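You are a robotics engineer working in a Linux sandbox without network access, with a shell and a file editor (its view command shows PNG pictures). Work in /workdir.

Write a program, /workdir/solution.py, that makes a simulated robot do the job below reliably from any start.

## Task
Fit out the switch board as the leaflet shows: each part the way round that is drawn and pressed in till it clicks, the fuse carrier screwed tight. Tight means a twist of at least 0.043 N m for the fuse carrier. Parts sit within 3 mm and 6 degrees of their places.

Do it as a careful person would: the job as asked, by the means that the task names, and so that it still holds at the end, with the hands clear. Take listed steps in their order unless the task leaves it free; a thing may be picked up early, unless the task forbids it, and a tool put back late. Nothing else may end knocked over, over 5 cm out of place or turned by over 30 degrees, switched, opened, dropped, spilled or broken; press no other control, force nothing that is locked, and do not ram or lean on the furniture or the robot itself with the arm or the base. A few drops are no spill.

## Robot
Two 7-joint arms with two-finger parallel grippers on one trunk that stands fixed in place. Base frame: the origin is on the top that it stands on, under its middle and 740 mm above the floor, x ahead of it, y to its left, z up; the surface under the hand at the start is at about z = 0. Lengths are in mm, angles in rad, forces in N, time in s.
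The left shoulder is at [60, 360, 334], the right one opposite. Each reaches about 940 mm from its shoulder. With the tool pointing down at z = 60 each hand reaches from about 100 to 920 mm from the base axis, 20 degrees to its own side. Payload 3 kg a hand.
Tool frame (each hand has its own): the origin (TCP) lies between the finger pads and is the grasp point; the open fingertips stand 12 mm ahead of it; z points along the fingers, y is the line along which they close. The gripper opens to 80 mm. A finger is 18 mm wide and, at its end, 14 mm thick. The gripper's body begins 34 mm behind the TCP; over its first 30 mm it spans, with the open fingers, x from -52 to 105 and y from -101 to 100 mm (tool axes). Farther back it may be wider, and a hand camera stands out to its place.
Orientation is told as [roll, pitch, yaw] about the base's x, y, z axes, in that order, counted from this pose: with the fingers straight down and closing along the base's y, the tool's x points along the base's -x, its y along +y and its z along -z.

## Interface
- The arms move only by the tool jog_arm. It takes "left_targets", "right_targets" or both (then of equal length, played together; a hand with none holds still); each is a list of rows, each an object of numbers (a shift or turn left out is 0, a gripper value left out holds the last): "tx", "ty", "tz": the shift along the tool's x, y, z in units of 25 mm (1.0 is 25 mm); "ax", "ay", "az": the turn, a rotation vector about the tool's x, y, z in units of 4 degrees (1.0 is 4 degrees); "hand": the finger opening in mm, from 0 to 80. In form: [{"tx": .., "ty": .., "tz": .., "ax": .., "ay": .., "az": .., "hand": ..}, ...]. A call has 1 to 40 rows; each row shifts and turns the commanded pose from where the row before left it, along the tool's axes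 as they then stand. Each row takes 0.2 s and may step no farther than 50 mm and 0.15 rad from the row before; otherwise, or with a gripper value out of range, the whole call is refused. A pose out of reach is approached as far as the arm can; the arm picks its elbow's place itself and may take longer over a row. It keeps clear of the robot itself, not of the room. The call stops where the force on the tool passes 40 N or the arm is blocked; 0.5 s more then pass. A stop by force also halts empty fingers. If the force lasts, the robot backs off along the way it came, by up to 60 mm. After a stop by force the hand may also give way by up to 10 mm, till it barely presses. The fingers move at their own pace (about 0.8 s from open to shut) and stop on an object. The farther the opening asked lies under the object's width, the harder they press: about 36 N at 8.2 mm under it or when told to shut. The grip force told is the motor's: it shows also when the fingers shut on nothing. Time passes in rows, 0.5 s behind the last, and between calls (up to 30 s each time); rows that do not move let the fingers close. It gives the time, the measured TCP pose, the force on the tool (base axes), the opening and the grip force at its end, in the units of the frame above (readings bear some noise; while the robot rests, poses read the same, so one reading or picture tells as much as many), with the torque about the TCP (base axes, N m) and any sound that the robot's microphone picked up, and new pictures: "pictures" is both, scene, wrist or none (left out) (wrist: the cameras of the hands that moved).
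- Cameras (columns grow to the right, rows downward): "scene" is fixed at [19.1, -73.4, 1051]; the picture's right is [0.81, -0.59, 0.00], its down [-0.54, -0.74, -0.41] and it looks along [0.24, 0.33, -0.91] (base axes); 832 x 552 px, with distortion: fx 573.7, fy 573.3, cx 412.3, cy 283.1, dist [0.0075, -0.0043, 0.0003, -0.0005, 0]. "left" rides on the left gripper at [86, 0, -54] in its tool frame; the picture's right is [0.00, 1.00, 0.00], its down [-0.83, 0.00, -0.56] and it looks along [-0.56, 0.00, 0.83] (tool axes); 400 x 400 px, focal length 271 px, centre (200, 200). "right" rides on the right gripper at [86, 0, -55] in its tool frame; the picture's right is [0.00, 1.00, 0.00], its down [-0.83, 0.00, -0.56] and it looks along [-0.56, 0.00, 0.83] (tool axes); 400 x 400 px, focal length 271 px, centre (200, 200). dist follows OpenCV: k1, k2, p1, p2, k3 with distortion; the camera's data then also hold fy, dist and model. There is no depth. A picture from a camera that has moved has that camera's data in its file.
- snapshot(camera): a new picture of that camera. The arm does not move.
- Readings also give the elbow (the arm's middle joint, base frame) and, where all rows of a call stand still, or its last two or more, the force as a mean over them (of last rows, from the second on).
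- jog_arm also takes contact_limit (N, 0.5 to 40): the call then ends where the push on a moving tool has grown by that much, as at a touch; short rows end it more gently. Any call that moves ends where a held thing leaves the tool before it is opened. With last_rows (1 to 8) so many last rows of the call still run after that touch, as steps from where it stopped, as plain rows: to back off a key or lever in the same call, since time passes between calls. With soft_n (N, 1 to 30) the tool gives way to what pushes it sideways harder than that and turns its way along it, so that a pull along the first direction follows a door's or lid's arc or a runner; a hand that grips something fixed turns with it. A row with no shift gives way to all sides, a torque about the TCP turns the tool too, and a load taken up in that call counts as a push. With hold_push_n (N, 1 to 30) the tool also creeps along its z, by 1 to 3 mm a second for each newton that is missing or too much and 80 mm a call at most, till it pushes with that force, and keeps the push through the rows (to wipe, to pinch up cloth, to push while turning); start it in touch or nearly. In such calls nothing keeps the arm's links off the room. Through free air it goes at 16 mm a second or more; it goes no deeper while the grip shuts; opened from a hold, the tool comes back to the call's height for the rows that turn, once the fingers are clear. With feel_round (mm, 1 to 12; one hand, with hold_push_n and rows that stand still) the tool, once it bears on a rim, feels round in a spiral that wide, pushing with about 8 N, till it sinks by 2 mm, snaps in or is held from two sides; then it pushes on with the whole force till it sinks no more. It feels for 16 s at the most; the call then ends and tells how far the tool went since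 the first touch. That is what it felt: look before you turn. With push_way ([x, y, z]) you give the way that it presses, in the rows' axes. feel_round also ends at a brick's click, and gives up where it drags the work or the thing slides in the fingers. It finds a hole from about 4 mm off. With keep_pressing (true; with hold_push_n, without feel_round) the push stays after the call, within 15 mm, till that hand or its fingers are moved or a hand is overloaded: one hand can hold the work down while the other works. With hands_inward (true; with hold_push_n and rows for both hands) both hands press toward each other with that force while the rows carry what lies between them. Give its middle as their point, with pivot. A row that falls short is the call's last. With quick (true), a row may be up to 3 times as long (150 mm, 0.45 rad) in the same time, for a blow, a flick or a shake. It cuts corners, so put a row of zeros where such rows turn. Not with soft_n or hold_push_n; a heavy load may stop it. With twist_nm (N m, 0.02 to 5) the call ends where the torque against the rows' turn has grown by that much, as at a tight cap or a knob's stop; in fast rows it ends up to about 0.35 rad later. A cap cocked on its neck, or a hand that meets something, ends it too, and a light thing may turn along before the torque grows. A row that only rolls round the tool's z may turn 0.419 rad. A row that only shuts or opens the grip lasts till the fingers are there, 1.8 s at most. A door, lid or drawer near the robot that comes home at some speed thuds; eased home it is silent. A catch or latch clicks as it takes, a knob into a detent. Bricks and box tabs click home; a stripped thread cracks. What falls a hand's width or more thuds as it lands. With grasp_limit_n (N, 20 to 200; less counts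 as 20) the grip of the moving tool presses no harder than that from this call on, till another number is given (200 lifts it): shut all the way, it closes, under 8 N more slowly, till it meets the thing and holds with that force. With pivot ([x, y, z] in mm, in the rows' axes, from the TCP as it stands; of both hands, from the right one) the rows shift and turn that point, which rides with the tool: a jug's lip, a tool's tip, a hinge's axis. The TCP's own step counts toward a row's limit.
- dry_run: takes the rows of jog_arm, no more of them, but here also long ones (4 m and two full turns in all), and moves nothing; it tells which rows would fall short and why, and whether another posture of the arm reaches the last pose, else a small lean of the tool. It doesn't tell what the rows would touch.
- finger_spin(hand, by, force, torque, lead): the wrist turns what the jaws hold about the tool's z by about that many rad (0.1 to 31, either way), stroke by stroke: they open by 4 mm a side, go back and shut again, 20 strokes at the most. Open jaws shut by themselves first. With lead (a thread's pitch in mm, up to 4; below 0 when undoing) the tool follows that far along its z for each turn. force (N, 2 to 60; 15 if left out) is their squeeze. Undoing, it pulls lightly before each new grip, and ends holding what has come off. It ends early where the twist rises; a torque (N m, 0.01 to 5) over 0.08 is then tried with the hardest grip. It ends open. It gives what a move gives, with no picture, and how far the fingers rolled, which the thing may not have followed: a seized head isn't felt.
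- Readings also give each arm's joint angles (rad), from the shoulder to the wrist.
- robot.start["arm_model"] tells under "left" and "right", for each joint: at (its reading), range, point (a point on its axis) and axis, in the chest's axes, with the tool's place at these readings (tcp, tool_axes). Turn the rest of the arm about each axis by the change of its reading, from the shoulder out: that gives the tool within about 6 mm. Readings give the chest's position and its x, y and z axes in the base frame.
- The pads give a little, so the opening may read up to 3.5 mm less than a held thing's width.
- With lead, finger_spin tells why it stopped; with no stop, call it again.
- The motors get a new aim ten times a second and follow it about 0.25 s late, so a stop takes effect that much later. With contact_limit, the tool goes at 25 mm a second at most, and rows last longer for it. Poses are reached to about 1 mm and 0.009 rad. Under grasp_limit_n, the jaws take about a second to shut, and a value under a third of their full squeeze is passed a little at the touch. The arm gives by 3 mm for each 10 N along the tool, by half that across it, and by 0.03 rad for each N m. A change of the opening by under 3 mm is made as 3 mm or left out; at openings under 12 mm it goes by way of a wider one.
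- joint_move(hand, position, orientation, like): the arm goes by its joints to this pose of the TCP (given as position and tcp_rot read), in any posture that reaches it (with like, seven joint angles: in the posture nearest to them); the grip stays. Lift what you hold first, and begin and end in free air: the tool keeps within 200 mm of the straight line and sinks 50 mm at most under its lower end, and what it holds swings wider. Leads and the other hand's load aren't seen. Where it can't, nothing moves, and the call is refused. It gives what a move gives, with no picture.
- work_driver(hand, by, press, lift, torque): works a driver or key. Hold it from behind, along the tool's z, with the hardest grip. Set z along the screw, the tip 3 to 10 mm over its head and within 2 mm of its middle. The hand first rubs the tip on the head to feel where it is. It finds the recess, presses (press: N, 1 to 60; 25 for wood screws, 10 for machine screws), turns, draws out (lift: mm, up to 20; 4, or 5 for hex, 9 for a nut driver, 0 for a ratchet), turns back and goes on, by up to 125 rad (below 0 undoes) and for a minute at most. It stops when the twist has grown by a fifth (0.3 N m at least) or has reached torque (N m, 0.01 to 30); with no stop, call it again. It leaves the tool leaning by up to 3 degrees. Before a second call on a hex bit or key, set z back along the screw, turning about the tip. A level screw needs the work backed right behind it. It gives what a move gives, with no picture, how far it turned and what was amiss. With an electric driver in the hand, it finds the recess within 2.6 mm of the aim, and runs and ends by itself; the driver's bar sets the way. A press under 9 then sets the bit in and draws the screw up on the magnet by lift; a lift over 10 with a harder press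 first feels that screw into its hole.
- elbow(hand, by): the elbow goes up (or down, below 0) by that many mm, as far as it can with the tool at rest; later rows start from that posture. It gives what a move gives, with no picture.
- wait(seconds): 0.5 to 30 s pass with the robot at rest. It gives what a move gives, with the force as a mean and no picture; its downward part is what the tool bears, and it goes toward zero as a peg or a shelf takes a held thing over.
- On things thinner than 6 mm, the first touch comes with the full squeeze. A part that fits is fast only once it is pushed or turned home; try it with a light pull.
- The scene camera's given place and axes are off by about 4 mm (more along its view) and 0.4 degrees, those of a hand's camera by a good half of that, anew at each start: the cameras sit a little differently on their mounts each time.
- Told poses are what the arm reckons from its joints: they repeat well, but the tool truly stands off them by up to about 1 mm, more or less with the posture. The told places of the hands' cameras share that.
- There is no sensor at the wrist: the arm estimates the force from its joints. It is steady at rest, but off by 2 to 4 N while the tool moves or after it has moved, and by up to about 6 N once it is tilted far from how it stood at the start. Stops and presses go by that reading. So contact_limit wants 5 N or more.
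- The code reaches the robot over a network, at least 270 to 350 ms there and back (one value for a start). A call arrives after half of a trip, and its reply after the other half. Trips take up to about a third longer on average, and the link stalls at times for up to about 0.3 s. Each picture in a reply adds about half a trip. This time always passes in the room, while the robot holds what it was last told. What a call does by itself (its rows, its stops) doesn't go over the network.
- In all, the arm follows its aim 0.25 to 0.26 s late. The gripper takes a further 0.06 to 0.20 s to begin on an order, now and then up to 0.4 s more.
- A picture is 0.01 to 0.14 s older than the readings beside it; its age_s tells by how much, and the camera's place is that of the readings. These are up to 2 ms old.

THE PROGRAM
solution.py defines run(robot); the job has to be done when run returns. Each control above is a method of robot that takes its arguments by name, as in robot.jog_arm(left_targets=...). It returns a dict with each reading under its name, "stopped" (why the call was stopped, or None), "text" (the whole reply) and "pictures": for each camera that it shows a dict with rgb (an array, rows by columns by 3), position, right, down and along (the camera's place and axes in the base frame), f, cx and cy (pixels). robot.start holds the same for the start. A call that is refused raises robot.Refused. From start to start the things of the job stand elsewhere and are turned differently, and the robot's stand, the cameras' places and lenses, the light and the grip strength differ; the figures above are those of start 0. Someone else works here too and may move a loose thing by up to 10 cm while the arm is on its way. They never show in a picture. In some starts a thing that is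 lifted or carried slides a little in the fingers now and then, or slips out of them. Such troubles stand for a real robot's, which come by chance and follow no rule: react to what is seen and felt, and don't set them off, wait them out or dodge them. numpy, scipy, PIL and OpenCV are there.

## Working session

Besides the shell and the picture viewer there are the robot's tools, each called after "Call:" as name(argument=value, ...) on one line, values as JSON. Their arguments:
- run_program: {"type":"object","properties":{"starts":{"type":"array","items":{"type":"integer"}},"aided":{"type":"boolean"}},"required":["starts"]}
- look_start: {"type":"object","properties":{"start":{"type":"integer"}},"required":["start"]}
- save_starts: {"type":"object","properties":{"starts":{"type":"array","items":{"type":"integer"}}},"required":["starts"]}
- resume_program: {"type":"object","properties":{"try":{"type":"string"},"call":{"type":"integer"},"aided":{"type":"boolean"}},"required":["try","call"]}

Start 0 reads:
clock: 0.0
left_position: [434.9, 511.7, 336.6]
left_tcp_rot: [0.0, 0.0, 0.0]
left_force: [0.0, 0.0, 0.0]
left_wrist_torque: [0.0, 0.0, 0.0]
left_gripper_width: 80.0
left_gripper_force: 0.0
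left_joint angles: [-0.447, -0.442, 0.059, 2.512, 0.028, 1.07, -0.407]
left_elbow: [7.9, 330.0, 655.1]
right_position: [537.3, 17.5, 277.7]
right_tcp_rot: [0.0, 0.0, 0.001]
right_force: [0.0, 0.0, 0.0]
right_wrist_torque: [0.0, 0.0, 0.0]
right_gripper_width: 80.0
right_gripper_force: 0.0
right_joint angles: [0.592, 0.232, 0.084, 1.909, -0.023, 1.0, 0.684]
right_elbow: [183.0, -269.1, 622.9]
chest position: [-0.1, -0.0, 334.0]
chest axes: [[1.0, 0.0004, 0.0], [-0.0004, 1.0, 0.0], [0.0, 0.0, 1.0]]
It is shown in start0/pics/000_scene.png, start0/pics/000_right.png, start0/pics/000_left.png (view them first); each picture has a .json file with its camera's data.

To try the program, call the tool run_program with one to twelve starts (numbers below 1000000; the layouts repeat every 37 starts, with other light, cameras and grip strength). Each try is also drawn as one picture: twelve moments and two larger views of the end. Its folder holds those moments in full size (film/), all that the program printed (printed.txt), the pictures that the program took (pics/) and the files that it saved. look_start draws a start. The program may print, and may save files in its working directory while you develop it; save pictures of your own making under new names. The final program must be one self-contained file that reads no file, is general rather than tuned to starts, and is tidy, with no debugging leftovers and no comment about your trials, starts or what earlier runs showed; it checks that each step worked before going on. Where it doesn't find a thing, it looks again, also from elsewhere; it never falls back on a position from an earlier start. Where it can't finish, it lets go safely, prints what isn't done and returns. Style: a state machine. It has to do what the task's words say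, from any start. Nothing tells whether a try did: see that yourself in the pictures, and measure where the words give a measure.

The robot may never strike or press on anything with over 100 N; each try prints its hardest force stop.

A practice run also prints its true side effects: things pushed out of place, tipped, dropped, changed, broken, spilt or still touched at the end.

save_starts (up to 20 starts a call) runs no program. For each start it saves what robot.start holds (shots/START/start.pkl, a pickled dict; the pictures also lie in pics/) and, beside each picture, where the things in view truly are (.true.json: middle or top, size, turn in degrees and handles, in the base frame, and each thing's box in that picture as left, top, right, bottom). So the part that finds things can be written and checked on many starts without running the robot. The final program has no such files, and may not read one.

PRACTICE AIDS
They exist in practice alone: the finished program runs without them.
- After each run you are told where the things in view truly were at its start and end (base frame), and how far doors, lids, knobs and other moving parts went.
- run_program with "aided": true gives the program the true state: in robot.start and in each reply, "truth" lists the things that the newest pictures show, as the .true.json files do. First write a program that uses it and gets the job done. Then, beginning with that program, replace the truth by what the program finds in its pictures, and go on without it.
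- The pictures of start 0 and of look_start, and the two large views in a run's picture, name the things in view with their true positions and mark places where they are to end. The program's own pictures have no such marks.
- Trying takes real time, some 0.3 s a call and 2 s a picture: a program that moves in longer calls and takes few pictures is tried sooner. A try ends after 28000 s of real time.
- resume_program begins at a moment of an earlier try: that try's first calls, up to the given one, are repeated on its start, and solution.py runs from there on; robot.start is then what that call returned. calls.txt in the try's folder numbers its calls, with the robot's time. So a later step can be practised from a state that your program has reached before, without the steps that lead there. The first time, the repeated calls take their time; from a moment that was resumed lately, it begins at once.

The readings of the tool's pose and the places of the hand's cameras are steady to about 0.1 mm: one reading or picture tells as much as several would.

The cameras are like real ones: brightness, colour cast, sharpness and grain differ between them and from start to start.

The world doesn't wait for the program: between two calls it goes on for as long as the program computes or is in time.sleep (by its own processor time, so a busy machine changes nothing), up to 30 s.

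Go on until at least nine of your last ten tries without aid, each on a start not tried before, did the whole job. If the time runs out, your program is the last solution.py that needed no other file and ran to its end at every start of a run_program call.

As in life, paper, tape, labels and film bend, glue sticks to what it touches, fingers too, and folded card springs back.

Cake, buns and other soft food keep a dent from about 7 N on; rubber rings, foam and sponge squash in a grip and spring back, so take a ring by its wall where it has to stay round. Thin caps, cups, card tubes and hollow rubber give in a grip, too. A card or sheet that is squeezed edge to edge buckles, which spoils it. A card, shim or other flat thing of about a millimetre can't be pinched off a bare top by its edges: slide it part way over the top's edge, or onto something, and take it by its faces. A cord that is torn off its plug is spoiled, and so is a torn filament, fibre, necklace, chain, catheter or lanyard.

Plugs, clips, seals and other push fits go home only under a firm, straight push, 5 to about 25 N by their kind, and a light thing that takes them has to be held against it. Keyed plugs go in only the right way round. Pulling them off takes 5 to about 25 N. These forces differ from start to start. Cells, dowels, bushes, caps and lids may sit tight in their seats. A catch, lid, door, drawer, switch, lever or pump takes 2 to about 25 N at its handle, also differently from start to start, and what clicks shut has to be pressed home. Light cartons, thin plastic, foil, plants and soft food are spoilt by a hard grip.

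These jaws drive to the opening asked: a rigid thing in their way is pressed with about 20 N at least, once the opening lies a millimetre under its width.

```bash
cd /workdir; ls -laR . | head -50; cat start0/pics/*.json; nproc; free -g; python3 -c "import cv2, scipy, numpy; print(cv2.__version__, scipy.__version__, numpy.__version__)"
```

```text
.:
total 16
drwxr-xr-x  4 agent agent 4096 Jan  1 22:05 .
drwxr-xr-x 22 root  root  4096 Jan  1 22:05 ..
drwxr-xr-x  2 agent agent 4096 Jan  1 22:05 pics
drwxr-xr-x  3 agent agent 4096 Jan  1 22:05 start0

./pics:
total 8
drwxr-xr-x 2 agent agent 4096 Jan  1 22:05 .
drwxr-xr-x 4 agent agent 4096 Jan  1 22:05 ..

./start0:
total 12
drwxr-xr-x 3 agent agent 4096 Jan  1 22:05 .
drwxr-xr-x 4 agent agent 4096 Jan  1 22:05 ..
drwxr-xr-x 2 agent agent 4096 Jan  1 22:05 pics

./start0/pics:
total 1092
drwxr-xr-x 2 agent agent   4096 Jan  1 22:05 .
drwxr-xr-x 3 agent agent   4096 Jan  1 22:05 ..
-rw-r--r-- 1 agent agent    191 Jan  1  1970 000_left.json
-rw-r--r-- 1 agent agent 244568 Jan  1  1970 000_left.png
-rw-r--r-- 1 agent agent    192 Jan  1  1970 000_right.json
-rw-r--r-- 1 agent agent 210564 Jan  1  1970 000_right.png
-rw-r--r-- 1 agent agent    273 Jan  1  1970 000_scene.json
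-rw-r--r-- 1 agent agent 636196 Jan  1  1970 000_scene.png
{"position": [349.5, 512.1, 391.1], "right": [0.0002, 1.0, 0.0013], "down": [0.8271, -0.0009, 0.5622], "along": [0.5622, 0.001, -0.8271], "f": 271.0, "cx": 200.0, "cy": 200.0, "age_s": 0.095}{"position": [451.7, 16.8, 331.8], "right": [-0.0004, 1.0, 0.0008], "down": [0.8274, -0.0002, 0.5616], "along": [0.5616, 0.0009, -0.8274], "f": 271.0, "cx": 200.0, "cy": 200.0, "age_s": 0.095}{"position": [19.1, -73.4, 1051.0], "right": [0.8066, -0.5911, 0.0], "down": [-0.539, -0.7354, -0.4107], "along": [0.2428, 0.3312, -0.9118], "f": 573.7, "cx": 412.3, "cy": 283.1, "fy": 573.3, "dist": [0.0075, -0.0043, 0.0003, -0.0005, 0], "model": "radial", "age_s": 0.094}2
               total        used        free      shared  buff/cache   available
Mem:               3           0           3           0           0           3
Swap:              0           0           0
4.12.0 1.16.1 2.3.5
```

View /workdir/start0/pics/000_scene.png

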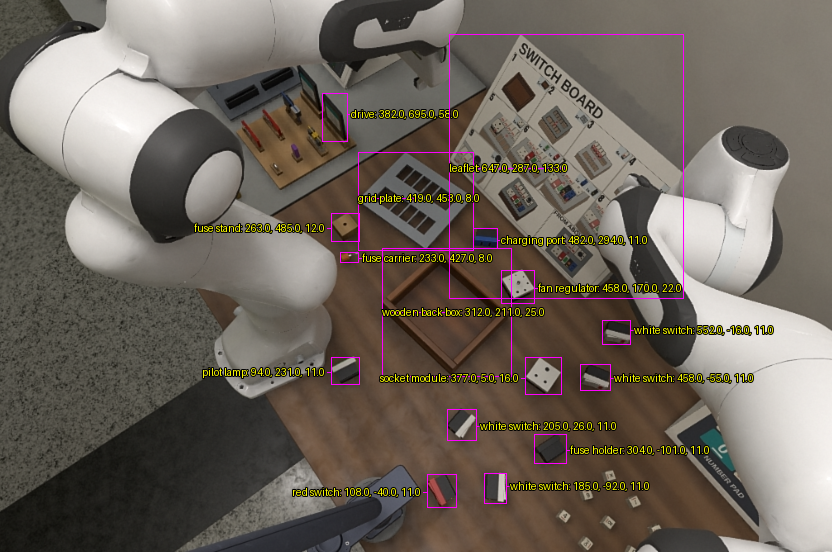

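View /workdir/start0/pics/000_right.png

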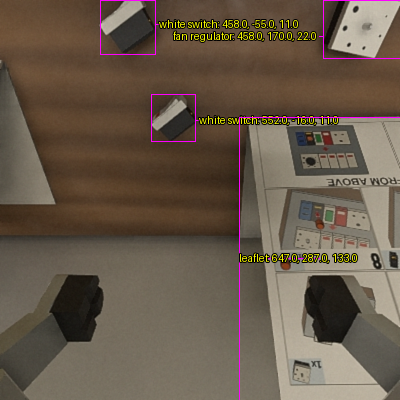

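View /workdir/start0/pics/000_left.png

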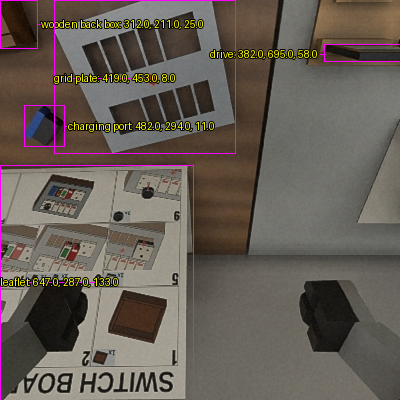

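Call:
save_starts(starts=[0,1,2,3,4,5,6,7,8,9,10,11])

```text
shots/0: start.pkl, pics/000_scene.true.json, pics/000_right.true.json, pics/000_left.true.json
shots/1: start.pkl, pics/000_scene.true.json, pics/000_right.true.json, pics/000_left.true.json
shots/2: start.pkl, pics/000_scene.true.json, pics/000_right.true.json, pics/000_left.true.json
shots/3: start.pkl, pics/000_scene.true.json, pics/000_right.true.json, pics/000_left.true.json
shots/4: start.pkl, pics/000_scene.true.json, pics/000_right.true.json, pics/000_left.true.json
shots/5: start.pkl, pics/000_scene.true.json, pics/000_right.true.json, pics/000_left.true.json
shots/6: start.pkl, pics/000_scene.true.json, pics/000_right.true.json, pics/000_left.true.json
shots/7: start.pkl, pics/000_scene.true.json, pics/000_right.true.json, pics/000_left.true.json
shots/8: start.pkl, pics/000_scene.true.json, pics/000_right.true.json, pics/000_left.true.json
shots/9: start.pkl, pics/000_scene.true.json, pics/000_right.true.json, pics/000_left.true.json
shots/10: start.pkl, pics/000_scene.true.json, pics/000_right.true.json, pics/000_left.true.json
shots/11: start.pkl, pics/000_scene.true.json, pics/000_right.true.json, pics/000_left.true.json
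```

Call:
look_start(start=1)

```text
clock: 0.0
left_position: [503.6, 444.9, 268.3]
left_tcp_rot: [0.0, 0.0, 0.002]
left_force: [0.0, 0.0, 0.0]
left_wrist_torque: [0.0, 0.0, 0.0]
left_gripper_width: 80.1
left_gripper_force: 0.1
left_joint angles: [-0.19, -0.202, 0.002, 2.475, 0.0, 0.869, -0.188]
left_elbow: [77.0, 363.0, 660.0]
right_position: [622.7, -89.2, 305.0]
right_tcp_rot: [0.0, 0.0, 0.0]
right_force: [0.0, 0.0, 0.0]
right_wrist_torque: [0.0, 0.0, 0.0]
right_gripper_width: 80.1
right_gripper_force: 0.1
right_joint angles: [0.353, 0.253, 0.105, 1.81, -0.03, 1.082, 0.468]
right_elbow: [206.1, -296.9, 620.0]
chest position: [0.0, 0.1, 334.0]
chest axes: [[1.0, 0.0004, 0.0], [-0.0004, 1.0, 0.0], [0.0, 0.0, 1.0]]
pictures: runs/002_start1/pics/000_scene.png, runs/002_start1/pics/000_right.png, runs/002_start1/pics/000_left.png
```

```bash
cd /workdir; ls -R shots/0 runs; cat shots/0/pics/000_scene.true.json; echo; python3 -c "
import pickle
s=pickle.load(open('shots/0/start.pkl','rb'))
for k,v in s.items():
    if k=='pictures':
        for c,p in v.items(): print(c,{a:(b.shape if a=='rgb' else b) for a,b in p.items()})
    else: print(k,v)
"
```

```text
runs:
002_start1

runs/002_start1:
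pics

runs/002_start1/pics:
000_left.json
000_left.png
000_right.json
000_right.png
000_scene.json
000_scene.png

shots/0:
pics
start.pkl

shots/0/pics:
000_left.json
000_left.png
000_left.true.json
000_right.json
000_right.png
000_right.true.json
000_scene.json
000_scene.png
000_scene.true.json
{"time_s": 0.0, "things": [{"name": "wooden back box", "centre": [312.0, 211.0, 25.0], "size": [184.0, 160.0, 50.0], "yaw": -82.0, "tilt": 0, "foot_top_z": [0.0, 50.0], "box": [382, 248, 511, 376]}, {"name": "grid plate", "centre": [419.0, 453.0, 8.0], "size": [184.0, 160.0, 16.0], "yaw": -75.0, "tilt": 0, "foot_top_z": [0.0, 16.0], "box": [358, 152, 473, 250]}, {"name": "white switch", "centre": [458.0, -55.0, 11.0], "size": [23.0, 46.0, 36.0], "yaw": 30.0, "tilt": 86, "foot_top_z": [-2.0, 24.0], "box": [580, 364, 610, 390]}, {"name": "white switch", "centre": [205.0, 26.0, 11.0], "size": [23.0, 46.0, 36.0], "yaw": 102.0, "tilt": 86, "foot_top_z": [-2.0, 24.0], "box": [447, 409, 476, 440]}, {"name": "white switch", "centre": [185.0, -92.0, 11.0], "size": [23.0, 46.0, 36.0], "yaw": 137.0, "tilt": 86, "foot_top_z": [-2.0, 24.0], "box": [484, 473, 506, 503]}, {"name": "white switch", "centre": [552.0, -16.0, 11.0], "size": [23.0, 46.0, 36.0], "yaw": 38.0, "tilt": 86, "foot_top_z": [-2.0, 24.0], "box": [602, 320, 630, 344]}, {"name": "fan regulator", "centre": [458.0, 170.0, 22.0], "size": [46.0, 46.0, 43.0], "yaw": -100.0, "tilt": 0, "foot_top_z": [0.0, 43.0], "box": [501, 270, 534, 303]}, {"name": "socket module", "centre": [377.0, 5.0, 16.0], "size": [46.0, 46.0, 32.0], "yaw": -74.0, "tilt": 0, "foot_top_z": [0.0, 32.0], "box": [525, 357, 561, 394]}, {"name": "red switch", "centre": [108.0, -40.0, 11.0], "size": [23.0, 46.0, 36.0], "yaw": -10.0, "tilt": 86, "foot_top_z": [-2.0, 24.0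], "box": [427, 474, 456, 507]}, {"name": "pilot lamp", "centre": [94.0, 231.0, 11.0], "size": [23.0, 46.0, 34.0], "yaw": -98.0, "tilt": 86, "foot_top_z": [-2.0, 24.0], "box": [331, 357, 359, 384]}, {"name": "fuse holder", "centre": [304.0, -101.0, 11.0], "size": [23.0, 46.0, 32.0], "yaw": -95.0, "tilt": 86, "foot_top_z": [-2.0, 23.0], "box": [534, 434, 566, 463]}, {"name": "charging port", "centre": [482.0, 294.0, 11.0], "size": [23.0, 46.0, 32.0], "yaw": 47.0, "tilt": 86, "foot_top_z": [-2.0, 23.0], "box": [473, 228, 497, 248]}, {"name": "fuse carrier", "centre": [233.0, 427.0, 8.0], "size": [16.0, 16.0, 35.0], "yaw": -14.0, "tilt": 90, "foot_top_z": [0.0, 16.0], "box": [340, 252, 358, 262]}, {"name": "drive", "centre": [382.0, 695.0, 58.0], "size": [7.0, 70.0, 100.0], "yaw": -180.0, "tilt": 0, "foot_top_z": [8.0, 108.0], "box": [322, 93, 347, 141]}, {"name": "leaflet", "centre": [647.0, 287.0, 133.0], "size": [420.0, 193.0, 265.0], "yaw": -88.0, "tilt": 0, "foot_top_z": [0.0, 265.0], "box": [449, 34, 683, 298]}, {"name": "fuse stand", "centre": [263.0, 485.0, 12.0], "size": [40.0, 40.0, 24.0], "yaw": -90.0, "tilt": 0, "foot_top_z": [0.0, 24.0], "box": [331, 213, 359, 241]}]}
stopped None
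text clock: 0.0
left_position: [434.9, 511.7, 336.6]
left_tcp_rot: [0.0, 0.0, 0.0]
left_force: [0.0, 0.0, 0.0]
left_wrist_torque: [0.0, 0.0, 0.0]
left_gripper_width: 80.0
left_gripper_force: 0.0
left_joint angles: [-0.447, -0.442, 0.059, 2.512, 0.028, 1.07, -0.407]
left_elbow: [7.9, 330.0, 655.1]
right_position: [537.3, 17.5, 277.7]
right_tcp_rot: [0.0, 0.0, 0.001]
right_force: [0.0, 0.0, 0.0]
right_wrist_torque: [0.0, 0.0, 0.0]
right_gripper_width: 80.0
right_gripper_force: 0.0
right_joint angles: [0.592, 0.232, 0.084, 1.909, -0.023, 1.0, 0.684]
right_elbow: [183.0, -269.1, 622.9]
chest position: [-0.1, -0.0, 334.0]
chest axes: [[1.0, 0.0004, 0.0], [-0.0004, 1.0, 0.0], [0.0, 0.0, 1.0]]
clock 0.0
left_position [434.9, 511.7, 336.6]
left_tcp_rot [0.0, 0.0, 0.0]
left_force [0.0, 0.0, 0.0]
left_wrist_torque [0.0, 0.0, 0.0]
left_gripper_width 80.0
left_gripper_force 0.0
left_joint angles [-0.447, -0.442, 0.059, 2.512, 0.028, 1.07, -0.407]
left_elbow [7.9, 330.0, 655.1]
right_position [537.3, 17.5, 277.7]
right_tcp_rot [0.0, 0.0, 0.001]
right_force [0.0, 0.0, 0.0]
right_wrist_torque [0.0, 0.0, 0.0]
right_gripper_width 80.0
right_gripper_force 0.0
right_joint angles [0.592, 0.232, 0.084, 1.909, -0.023, 1.0, 0.684]
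right_elbow [183.0, -269.1, 622.9]
chest position [-0.1, -0.0, 334.0]
chest axes [[1.0, 0.0004, 0.0], [-0.0004, 1.0, 0.0], [0.0, 0.0, 1.0]]
scene {'position': array([  19.1,  -73.4, 1051. ]), 'right': array([ 0.8066, -0.5911,  0.    ]), 'down': array([-0.539 , -0.7354, -0.4107]), 'along': array([ 0.2428,  0.3312, -0.9118]), 'f': 573.7, 'cx': 412.3, 'cy': 283.1, 'fy': 573.3, 'dist': array([ 0.0075, -0.0043,  0.0003, -0.0005,  0.    ]), 'model': 'radial', 'age_s': 0.094, 'rgb': (552, 832, 3)}
right {'position': array([451.7,  16.8, 331.8]), 'right': array([-4.e-04,  1.e+00,  8.e-04]), 'down': array([ 8.274e-01, -2.000e-04,  5.616e-01]), 'along': array([ 0.5616,  0.0009, -0.8274]), 'f': 271.0, 'cx': 200.0, 'cy': 200.0, 'age_s': 0.095, 'rgb': (400, 400, 3)}
left {'position': array([349.5, 512.1, 391.1]), 'right': array([2.0e-04, 1.0e+00, 1.3e-03]), 'down': array([ 0.8271, -0.0009,  0.5622]), 'along': array([ 0.5622,  0.001 , -0.8271]), 'f': 271.0, 'cx': 200.0, 'cy': 200.0, 'age_s': 0.095, 'rgb': (400, 400, 3)}
arm_model {'left': {'at': [-0.44715, -0.44087, 0.05882, 2.51083, 0.02862, 1.07076, -0.40736], 'range': [[-2.86234, 2.86234], [-1.72788, 1.72788], [-2.86234, 2.86234], [0.10472, 3.03687], [-2.86234, 2.86234], [-0.57596, 3.12414], [-3.64774, 2.07694]], 'point': [[60.0, 360.0, 0.0], [60.0, 360.0, 0.0], [-61.6, 301.7, 285.8], [7.7, 329.5, 321.0], [354.3, 476.7, 209.4], [354.3, 476.7, 209.4], [435.1, 511.6, 102.4]], 'axis': [[0.0, 0.0, -1.0], [-0.4324, 0.9017, 0.0], [0.3847, 0.1845, -0.9044], [-0.3838, 0.9231, 0.0251], [-0.8058, -0.348, 0.4791], [-0.3966, 0.918, -0.0001], [-0.0004, -0.0001, 1.0]], 'slides': [False, False, False, False, False, False, False], 'tcp': [435.2, 511.6, 2.4], 'tool_axes': [[-1.0, -0.0003, -0.0004], [-0.0003, 1.0, 0.0001], [0.0004, 0.0001, -1.0]]},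 'right': {'at': [0.59114, 0.23265, 0.08308, 1.90974, -0.02286, 1.00042, 0.6833], 'range': [[-2.86234, 2.86234], [-1.72788, 1.72788], [-2.86234, 2.86234], [0.10472, 3.03687], [-2.86234, 2.86234], [-0.57596, 3.12414], [-3.64774, 2.07694]], 'point': [[60.0, -360.0, 0.0], [60.0, -360.0, 0.0], [120.5, -319.4, 307.5], [183.1, -269.1, 288.6], [469.2, -38.2, 150.5], [469.2, -38.2, 150.5], [537.4, 17.4, 43.5]], 'axis': [[0.0, 0.0, 1.0], [-0.5573, 0.8303, 0.0], [0.1914, 0.1284, 0.9731], [-0.6224, 0.7825, 0.0191], [0.6521, 0.5319, -0.5402], [-0.6321, 0.7749, -0.0001], [-0.0001, -0.0003, -1.0]], 'slides': [False, False, False, False, False, False, False], 'tcp': [537.4, 17.4, -56.5], 'tool_axes': [[-1.0, -0.001, 0.0001], [-0.001, 1.0, -0.0003], [-0.0001, -0.0003, -1.0]]}}
```

View /workdir/runs/002_start1/pics/000_scene.png

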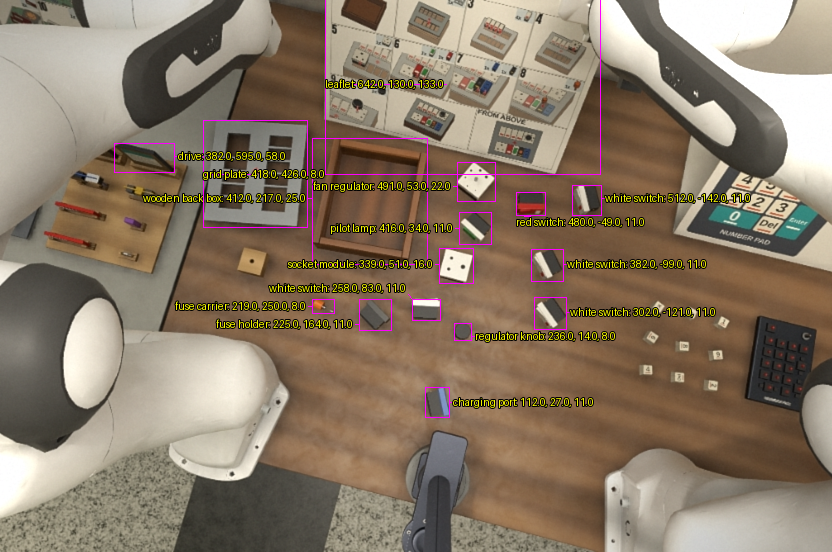

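```bash
cd /workdir; mkdir -p tmp; python3 -c "
import cv2, numpy as np
for g,ids in enumerate([(0,1,2,3),(4,5,6,7),(8,9,10,11)]):
    ims=[cv2.imread(f'shots/{i}/pics/000_scene.png') for i in ids]
    cv2.imwrite(f'tmp/m{g}.png',np.vstack([np.hstack(ims[:2]),np.hstack(ims[2:])]))
"
```

```text
(no output)
```

View /workdir/tmp/m0.png

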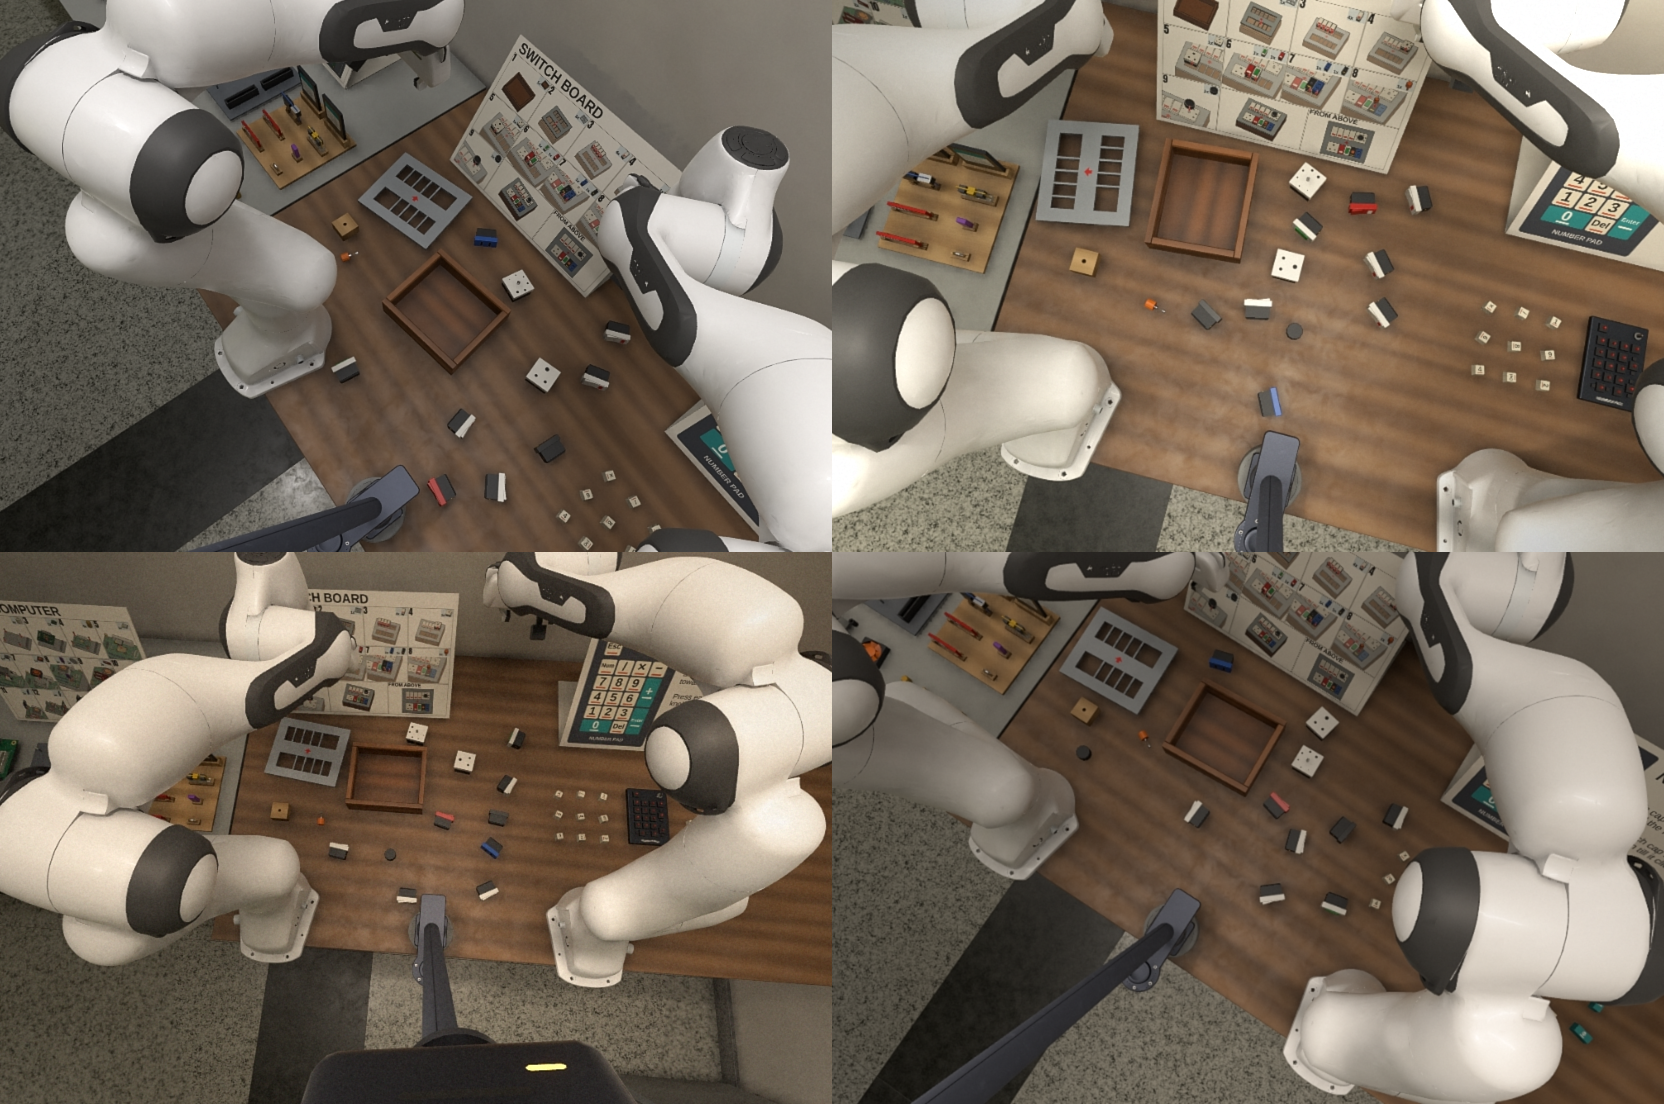

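View /workdir/tmp/m1.png

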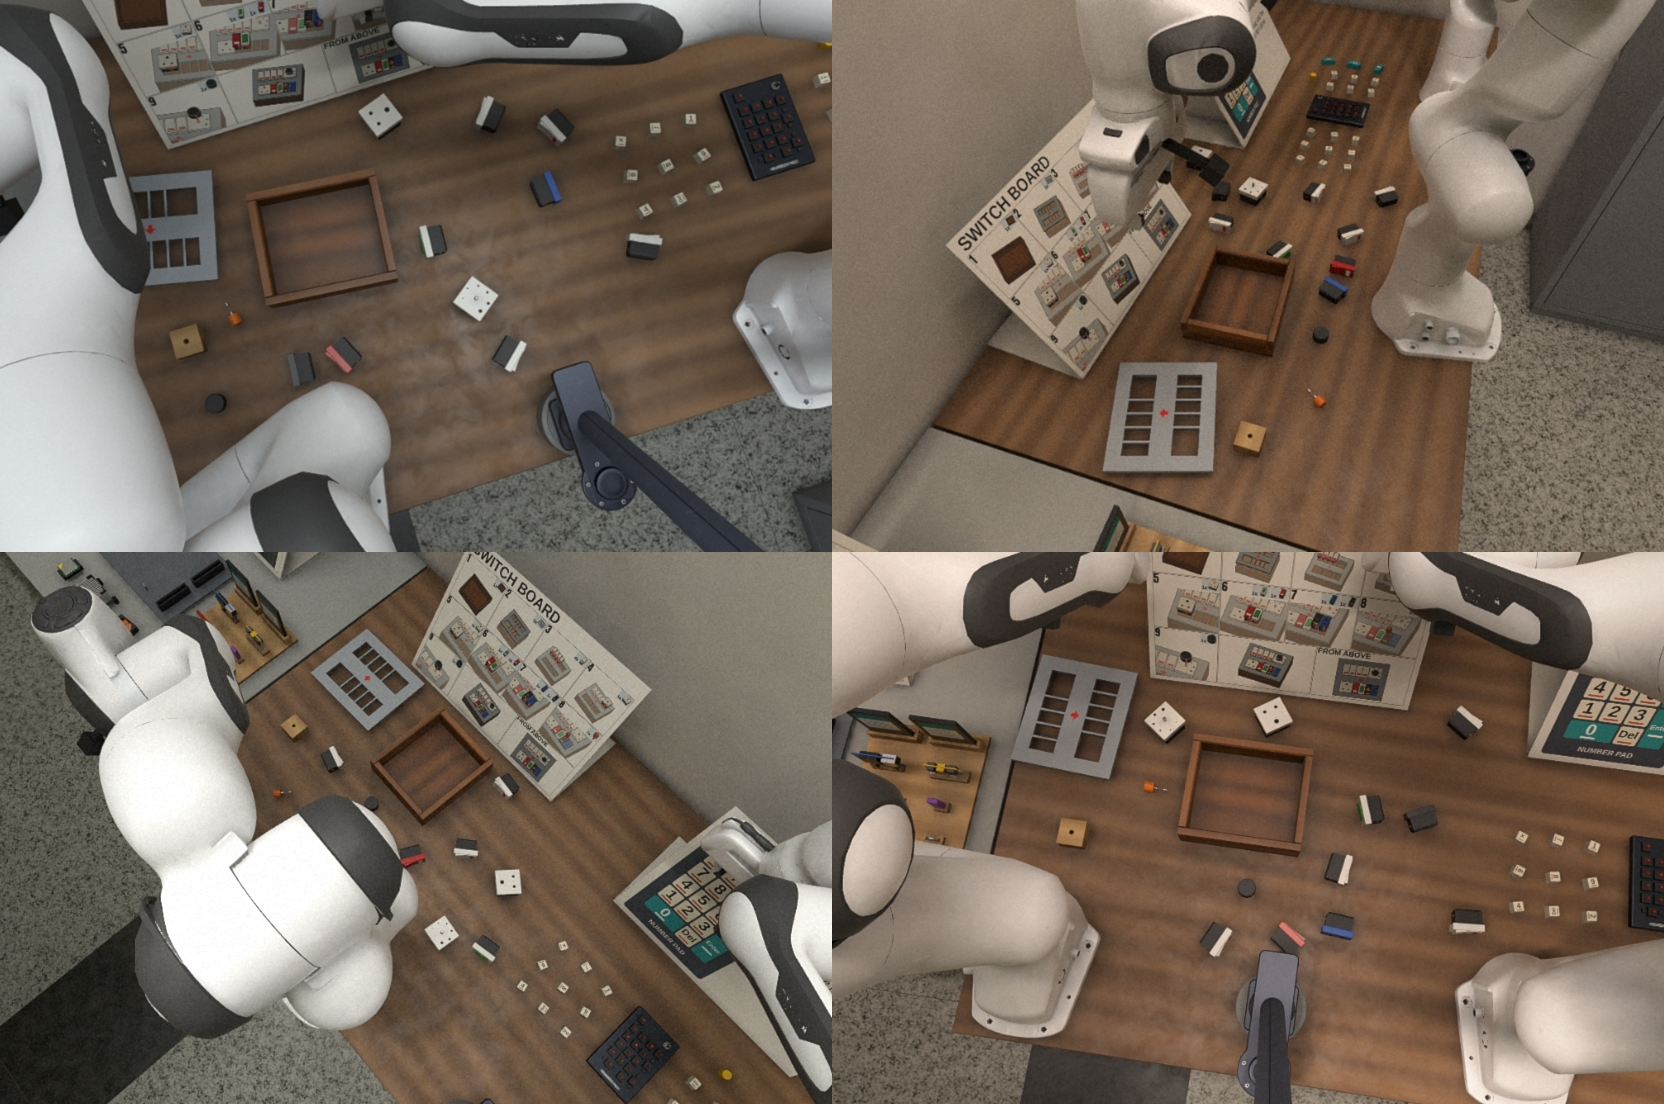

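Call:
save_starts(starts=[12,13,14,15,16,17,18,19,20,21,22,23,24])

```text
shots/12: start.pkl, pics/000_scene.true.json, pics/000_right.true.json, pics/000_left.true.json
shots/13: start.pkl, pics/000_scene.true.json, pics/000_right.true.json, pics/000_left.true.json
shots/14: start.pkl, pics/000_scene.true.json, pics/000_right.true.json, pics/000_left.true.json
shots/15: start.pkl, pics/000_scene.true.json, pics/000_right.true.json, pics/000_left.true.json
shots/16: start.pkl, pics/000_scene.true.json, pics/000_right.true.json, pics/000_left.true.json
shots/17: start.pkl, pics/000_scene.true.json, pics/000_right.true.json, pics/000_left.true.json
shots/18: start.pkl, pics/000_scene.true.json, pics/000_right.true.json, pics/000_left.true.json
shots/19: start.pkl, pics/000_scene.true.json, pics/000_right.true.json, pics/000_left.true.json
shots/20: start.pkl, pics/000_scene.true.json, pics/000_right.true.json, pics/000_left.true.json
shots/21: start.pkl, pics/000_scene.true.json, pics/000_right.true.json, pics/000_left.true.json
shots/22: start.pkl, pics/000_scene.true.json, pics/000_right.true.json, pics/000_left.true.json
shots/23: start.pkl, pics/000_scene.true.json, pics/000_right.true.json, pics/000_left.true.json
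shots/24: start.pkl, pics/000_scene.true.json, pics/000_right.true.json, pics/000_left.true.json
```

```bash
cd /workdir; cat > tmp/stat.py <<'E'
import json,glob,pickle,collections,numpy as np
D=collections.defaultdict(list)
for i in range(25):
    th={}
    for c in ('scene','left','right'):
        for t in json.load(open(f'shots/{i}/pics/000_{c}.true.json'))['things']:
            th[(t['name'],tuple(t['centre']))]=t
    for t in th.values(): D[t['name']].append((i,t))
    s=pickle.load(open(f'shots/{i}/start.pkl','rb'))
    print(i,len(th),s['pictures']['scene']['position'],round(s['pictures']['scene']['f']),s['left_position'],s['right_position'],s['chest position'],s['arm_model']['left']['point'][0],s['arm_model']['right']['point'][0])
for n,l in D.items():
    c=np.array([t['centre'] for i,t in l]); y=np.array([t['yaw'] for i,t in l])
    print(n,len(l),c.min(0),c.max(0),'yaw',y.min(),y.max(),'tilt',collections.Counter(t['tilt'] for i,t in l),set(tuple(t['size']) for i,t in l), set(k for i,t in l for k in t)-{'name','centre','size','yaw','tilt','foot_top_z','box'})
for n in ('wooden back box','grid plate','leaflet','fuse stand'):
    print(n,[(t['centre'][0],t['centre'][1],t['yaw']) for i,t in D[n]])
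E
python3 tmp/stat.py
```

```text
0 16 [  19.1  -73.4 1051. ] 574 [434.9, 511.7, 336.6] [537.3, 17.5, 277.7] [-0.1, -0.0, 334.0] [60.0, 360.0, 0.0] [60.0, -360.0, 0.0]
1 16 [ 120.1   69.2 1036.9] 616 [503.6, 444.9, 268.3] [622.7, -89.2, 305.0] [0.0, 0.1, 334.0] [60.0, 360.0, 0.0] [60.0, -360.0, 0.0]
2 16 [ -62.    26.  1065.8] 455 [456.4, 270.8, 304.7] [625.4, -155.6, 295.9] [-0.1, -0.1, 334.0] [60.0, 360.0, 0.0] [60.0, -360.0, 0.0]
3 16 [  96.8 -100.3 1078. ] 563 [494.1, 291.6, 259.6] [641.5, -129.1, 284.2] [-0.0, -0.1, 334.1] [60.0, 360.0, 0.0] [60.0, -360.0, 0.0]
4 16 [ 122.6  196.4 1075.2] 750 [456.6, 501.8, 353.7] [536.9, 78.6, 254.9] [0.0, 0.1, 334.0] [60.0, 360.0, 0.0] [60.0, -360.0, 0.0]
5 16 [ 151.2 1049.6  827.4] 580 [449.1, 535.1, 321.9] [522.9, 32.1, 301.7] [-0.1, -0.1, 334.1] [60.0, 360.0, 0.0] [60.0, -360.0, 0.0]
6 16 [  76.8  210.9 1121.4] 591 [69.3, 779.4, 290.0] [533.6, 8.8, 290.9] [0.1, 0.0, 334.0] [60.0, 360.0, 0.0] [60.0, -360.0, 0.0]
7 16 [   3.2   32.8 1066.8] 703 [490.6, 325.5, 264.4] [544.8, -127.7, 267.1] [-0.0, 0.0, 333.9] [60.0, 360.0, 0.0] [60.0, -360.0, 0.0]
8 16 [ -27.7  -49.6 1143.6] 489 [586.1, 264.3, 329.7] [547.4, -145.1, 258.6] [-0.0, 0.2, 334.2] [60.0, 360.0, 0.0] [60.0, -360.0, 0.0]
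9 16 [  95.3  173.3 1073.3] 681 [347.6, 534.0, 269.5] [585.2, 115.4, 294.2] [0.0, -0.1, 334.1] [60.0, 360.0, 0.0] [60.0, -360.0, 0.0]
10 16 [ -66.7   95.  1106.7] 702 [477.7, 309.3, 323.2] [574.9, -148.4, 308.7] [-0.0, -0.1, 334.0] [60.0, 360.0, 0.0] [60.0, -360.0, 0.0]
11 16 [  41.6   69.1 1093.1] 651 [546.1, 124.0, 279.4] [474.2, -394.2, 286.4] [0.2, -0.1, 333.9] [60.0, 360.0, 0.0] [60.0, -360.0, 0.0]
12 16 [ -15.3   47.6 1135.8] 750 [519.2, 156.6, 348.5] [600.0, -315.8, 347.4] [-0.0, 0.2, 333.9] [60.0, 360.0, 0.0] [60.0, -360.0, 0.0]
13 16 [ 115.5  148.  1083.3] 615 [419.0, 544.3, 359.7] [631.3, 57.3, 289.9] [-0.2, 0.2, 334.0] [60.0, 360.0, 0.0] [60.0, -360.0, 0.0]
14 16 [-148.   109.6 1073.9] 707 [621.6, 203.9, 320.9] [565.1, -353.4, 346.6] [-0.0, 0.2, 334.0] [60.0, 360.0, 0.0] [60.0, -360.0, 0.0]
15 16 [ -88.1  -73.9 1201.2] 750 [445.4, 488.6, 318.9] [694.5, -359.9, 240.8] [0.0, -0.1, 333.9] [60.0, 360.0, 0.0] [60.0, -360.0, 0.0]
16 16 [  31.6   39.9 1027.7] 515 [415.1, 528.3, 354.8] [533.3, 9.7, 303.6] [-0.1, 0.1, 334.1] [60.0, 360.0, 0.0] [60.0, -360.0, 0.0]
17 16 [  24.   108.8 1112.7] 568 [495.7, 418.7, 292.1] [549.8, -24.7, 302.8] [0.1, 0.1, 334.2] [60.0, 360.0, 0.0] [60.0, -360.0, 0.0]
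18 16 [ 109.1 1118.9  738.6] 624 [394.7, 546.2, 295.3] [611.5, 68.9, 281.8] [0.1, -0.0, 333.9] [60.0, 360.0, 0.0] [60.0, -360.0, 0.0]
19 16 [  70.6  346.2 1077.3] 750 [300.8, 450.5, 334.9] [485.1, 11.7, 319.9] [0.2, -0.1, 333.9] [60.0, 360.0, 0.0] [60.0, -360.0, 0.0]
20 16 [   5.9  130.5 1083.3] 750 [590.0, 278.5, 274.8] [499.5, -123.5, 333.3] [-0.1, 0.2, 334.1] [60.0, 360.0, 0.0] [60.0, -360.0, 0.0]
21 16 [ -35.   137.7 1096.7] 750 [521.3, 445.5, 335.5] [516.0, -4.1, 286.2] [-0.2, -0.0, 333.9] [60.0, 360.0, 0.0] [60.0, -360.0, 0.0]
22 16 [ 14.2 787.4 820.2] 633 [459.4, 347.6, 323.0] [535.5, -113.9, 327.4] [-0.1, -0.0, 333.9] [60.0, 360.0, 0.0] [60.0, -360.0, 0.0]
23 16 [  39.9  -22.5 1109.1] 584 [511.0, 229.0, 275.9] [562.0, -284.6, 358.6] [-0.1, 0.1, 334.1] [60.0, 360.0, 0.0] [60.0, -360.0, 0.0]
24 16 [ 95.5 971.1 478.7] 735 [538.2, 401.9, 249.9] [635.4, -197.8, 275.6] [-0.1, 0.1, 334.0] [60.0, 360.0, 0.0] [60.0, -360.0, 0.0]
wooden back box 25 [240.  70.  25.] [420. 530.  25.] yaw -180.0 178.0 tilt Counter({0: 25}) {(184.0, 160.0, 50.0)} set()
grid plate 25 [347. 280.   8.] [450. 772.   8.] yaw -98.0 178.0 tilt Counter({0: 25}) {(184.0, 160.0, 16.0)} set()
white switch 98 [  61. -294.   11.] [568. 679.  11.] yaw -179.0 180.0 tilt Counter({86: 98}) {(23.0, 46.0, 36.0)} set()
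fan regulator 25 [ 173. -287.   22.] [603. 272.  22.] yaw -170.0 170.0 tilt Counter({0: 25}) {(46.0, 46.0, 43.0)} set()
socket module 25 [  86. -251.   16.] [571. 305.  16.] yaw -166.0 179.0 tilt Counter({0: 25}) {(46.0, 46.0, 32.0)} set()
red switch 25 [ 101. -247.   11.] [483. 420.  11.] yaw -153.0 180.0 tilt Counter({86: 25}) {(23.0, 46.0, 36.0)} set()
pilot lamp 24 [  72. -231.   11.] [555. 299.  11.] yaw -172.0 158.0 tilt Counter({86: 24}) {(23.0, 46.0, 34.0)} set()
fuse holder 25 [  67. -281.   11.] [505. 567.  16.] yaw -179.0 170.0 tilt Counter({86: 24, 0: 1}) {(23.0, 46.0, 32.0)} set()
charging port 25 [ 107. -198.   11.] [501. 496.  11.] yaw -153.0 164.0 tilt Counter({86: 25}) {(23.0, 46.0, 32.0)} set()
fuse carrier 23 [85. 37.  8.] [493. 692.   8.] yaw -176.0 178.0 tilt Counter({90: 23}) {(16.0, 16.0, 35.0)} set()
drive 8 [332. 545.  58.] [382. 695.  58.] yaw -180.0 -180.0 tilt Counter({0: 8}) {(7.0, 70.0, 100.0)} set()
leaflet 22 [588.  56. 133.] [649. 479. 133.] yaw -94.0 -87.0 tilt Counter({0: 22}) {(420.0, 193.0, 265.0)} set()
fuse stand 10 [213. 335.  12.] [263. 685.  12.] yaw -90.0 -90.0 tilt Counter({0: 10}) {(40.0, 40.0, 24.0)} set()
regulator knob 24 [  65. -122.    8.] [513. 754.   8.] yaw -168.0 143.0 tilt Counter({0: 24}) {(28.0, 28.0, 16.0)} set()
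key chart 7 [ 537. -560.  133.] [ 587. -110.  133.] yaw -90.0 -90.0 tilt Counter({0: 7}) {(420.0, 193.0, 265.0)} set()
key cap 8 [ 356. -295.    7.] [360.  50.   7.] yaw -113.0 166.0 tilt Counter({0: 8}) {(18.0, 18.0, 14.0)} set()
power module 1 [279. 595.  30.] [279. 595.  30.] yaw -180.0 -180.0 tilt Counter({0: 1}) {(12.0, 52.0, 43.0)} set()
wooden back box [(312.0, 211.0, -82.0), (412.0, 217.0, -176.0), (364.0, 129.0, -90.0), (365.0, 120.0, 93.0), (345.0, 261.0, -95.0), (357.0, 441.0, -87.0), (413.0, 530.0, 178.0), (308.0, 80.0, -90.0), (358.0, 112.0, -80.0), (415.0, 456.0, -2.0), (420.0, 131.0, 177.0), (284.0, 92.0, -105.0), (348.0, 87.0, 87.0), (357.0, 197.0, 90.0), (287.0, 70.0, -180.0), (240.0, 342.0, -92.0), (378.0, 323.0, -92.0), (358.0, 230.0, -90.0), (354.0, 451.0, -90.0), (358.0, 430.0, -90.0), (358.0, 130.0, -90.0), (382.0, 201.0, 84.0), (278.0, 101.0, -87.0), (366.0, 88.0, -95.0), (358.0, 124.0, -90.0)]
grid plate [(419.0, 453.0, -75.0), (418.0, 426.0, 10.0), (429.0, 339.0, -98.0), (388.0, 391.0, -87.0), (434.0, 494.0, 78.0), (403.0, 686.0, -72.0), (450.0, 772.0, -89.0), (404.0, 370.0, 176.0), (435.0, 378.0, 94.0), (422.0, 672.0, -77.0), (402.0, 392.0, 75.0), (347.0, 318.0, 173.0), (354.0, 303.0, -86.0), (423.0, 430.0, -93.0), (348.0, 280.0, -97.0), (392.0, 567.0, -83.0), (449.0, 548.0, -88.0), (422.0, 544.0, 178.0), (391.0, 677.0, -85.0), (423.0, 646.0, -87.0), (421.0, 353.0, -96.0), (402.0, 427.0, 9.0), (365.0, 428.0, -91.0), (405.0, 312.0, -81.0), (417.0, 361.0, -83.0)]
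leaflet [(647.0, 287.0, -88.0), (642.0, 130.0, -90.0), (642.0, 197.0, -88.0), (649.0, 134.0, -91.0), (644.0, 232.0, -89.0), (638.0, 449.0, -94.0), (588.0, 56.0, -90.0), (642.0, 108.0, -93.0), (643.0, 479.0, -90.0), (641.0, 117.0, -93.0), (592.0, 80.0, -90.0), (592.0, 130.0, -90.0), (641.0, 203.0, -87.0), (593.0, 101.0, -89.0), (642.0, 330.0, -90.0), (647.0, 232.0, -91.0), (637.0, 438.0, -93.0), (633.0, 100.0, -90.0), (646.0, 129.0, -92.0), (595.0, 157.0, -89.0), (644.0, 63.0, -92.0), (642.0, 130.0, -90.0)]
fuse stand [(263.0, 485.0, -90.0), (263.0, 385.0, -90.0), (263.0, 385.0, -90.0), (263.0, 685.0, -90.0), (263.0, 385.0, -90.0), (263.0, 585.0, -90.0), (263.0, 485.0, -90.0), (263.0, 685.0, -90.0), (213.0, 385.0, -90.0), (263.0, 335.0, -90.0)]
```

```bash
cd /workdir; mkdir -p dev; cat > dev/base.py <<'E'
import numpy as np, cv2, pickle
from scipy.spatial.transform import Rotation as Rot
R0 = np.diag([-1., 1., -1.])
CAM_P = np.array([86., 0, -54.5])
CAM_R = np.array([[0, 1, 0], [-0.8274, 0, -0.5616], [-0.5616, 0, 0.8274]]).T
def rpy2R(r): return Rot.from_euler('xyz', r).as_matrix() @ R0
def R2rpy(R): return Rot.from_matrix(R @ R0).as_euler('xyz')
class Bot:
    def __init__(s, robot):
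        s.r = robot; s.last = robot.start; s.log = []
    def pose(s, h):
        return np.array(s.last[h + '_position'], float), rpy2R(s.last[h + '_tcp_rot'])
    def rows(s, h, way, step=40., ang=0.13):
        p, R = s.pose(h); rows = []
        for (p1, R1, g) in way:
            p1 = np.array(p1, float)
            rv = Rot.from_matrix(R.T @ R1).as_rotvec()
            n = max(1, int(np.ceil(max(np.linalg.norm(p1 - p) / step, np.linalg.norm(rv) / ang))))
            d = (p1 - p) / n
            for i in range(n):
                t = R.T @ d / 25; a = np.degrees(rv / n) / 4
                row = dict(tx=t[0], ty=t[1], tz=t[2], ax=a[0], ay=a[1], az=a[2])
                row = {k: float(v) for k, v in row.items()}
                if g is not None: row['hand'] = float(g)
                rows.append(row); R = R @ Rot.from_rotvec(rv / n).as_matrix()
            p = p1
        return rows
    def go(s, h, way, pics=None, step=40., ang=0.13, **kw):
        rows = s.rows(h, way, step, ang)
        for i in range(0, len(rows), 40):
            k = dict(kw)
            if pics and i + 40 >= len(rows): k['pictures'] = pics
            s.last = s.r.jog_arm(**{h + '_targets': rows[i:i + 40]}, **k)
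            if s.last['stopped']: print('STOP', s.last['stopped']); break
        return s.last
    def look(s, h, cam, along, down, g=None):
        along = np.array(along, float); along /= np.linalg.norm(along)
        down = np.array(down, float); down -= along * (down @ along); down /= np.linalg.norm(down)
        C = np.array([np.cross(down, along), down, along]).T
        R = Rot.from_matrix(C @ CAM_R.T).as_matrix()
        p = np.array(cam, float) - R @ CAM_P
        r = s.go(h, [(p, R, g)], 'wrist')
        s.log.append(r); return r
E
cat > dev/t1.py <<'E'
def run(robot):
    b = Bot(robot)
    T = robot.start['truth']; print(T if not isinstance(T, list) else [(t['name'], t['centre']) for t in T])
    b.go('right', [([400, -300, 350], R0, None)])
    c = np.array([642., 130, 133]); n = np.array([-265, 0, 193.]) / 328; up = np.array([193, 0, 265.]) / 328; le = np.array([0, 1., 0])
    r = b.look('left', c + n * 350, -n, up)
    print(r['text'])
    for v, us in ((100, (150, 50, -50, -150)), (20, (-150, -50, 50, 150)), (-60, (150, 50, -50, -150))):
        for u in us:
            r = b.look('left', c + n * 150 + up * v + le * u, -n, up)
            print(r['left_position'], r['left_tcp_rot'], r['stopped'], r['clock'])
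    print(robot.dry_run(left_targets=[dict(tx=40.)]))
    pickle.dump(b.log, open('log.pkl', 'wb'))
E
cat dev/base.py dev/t1.py > solution.py
```

```text
(no output)
```

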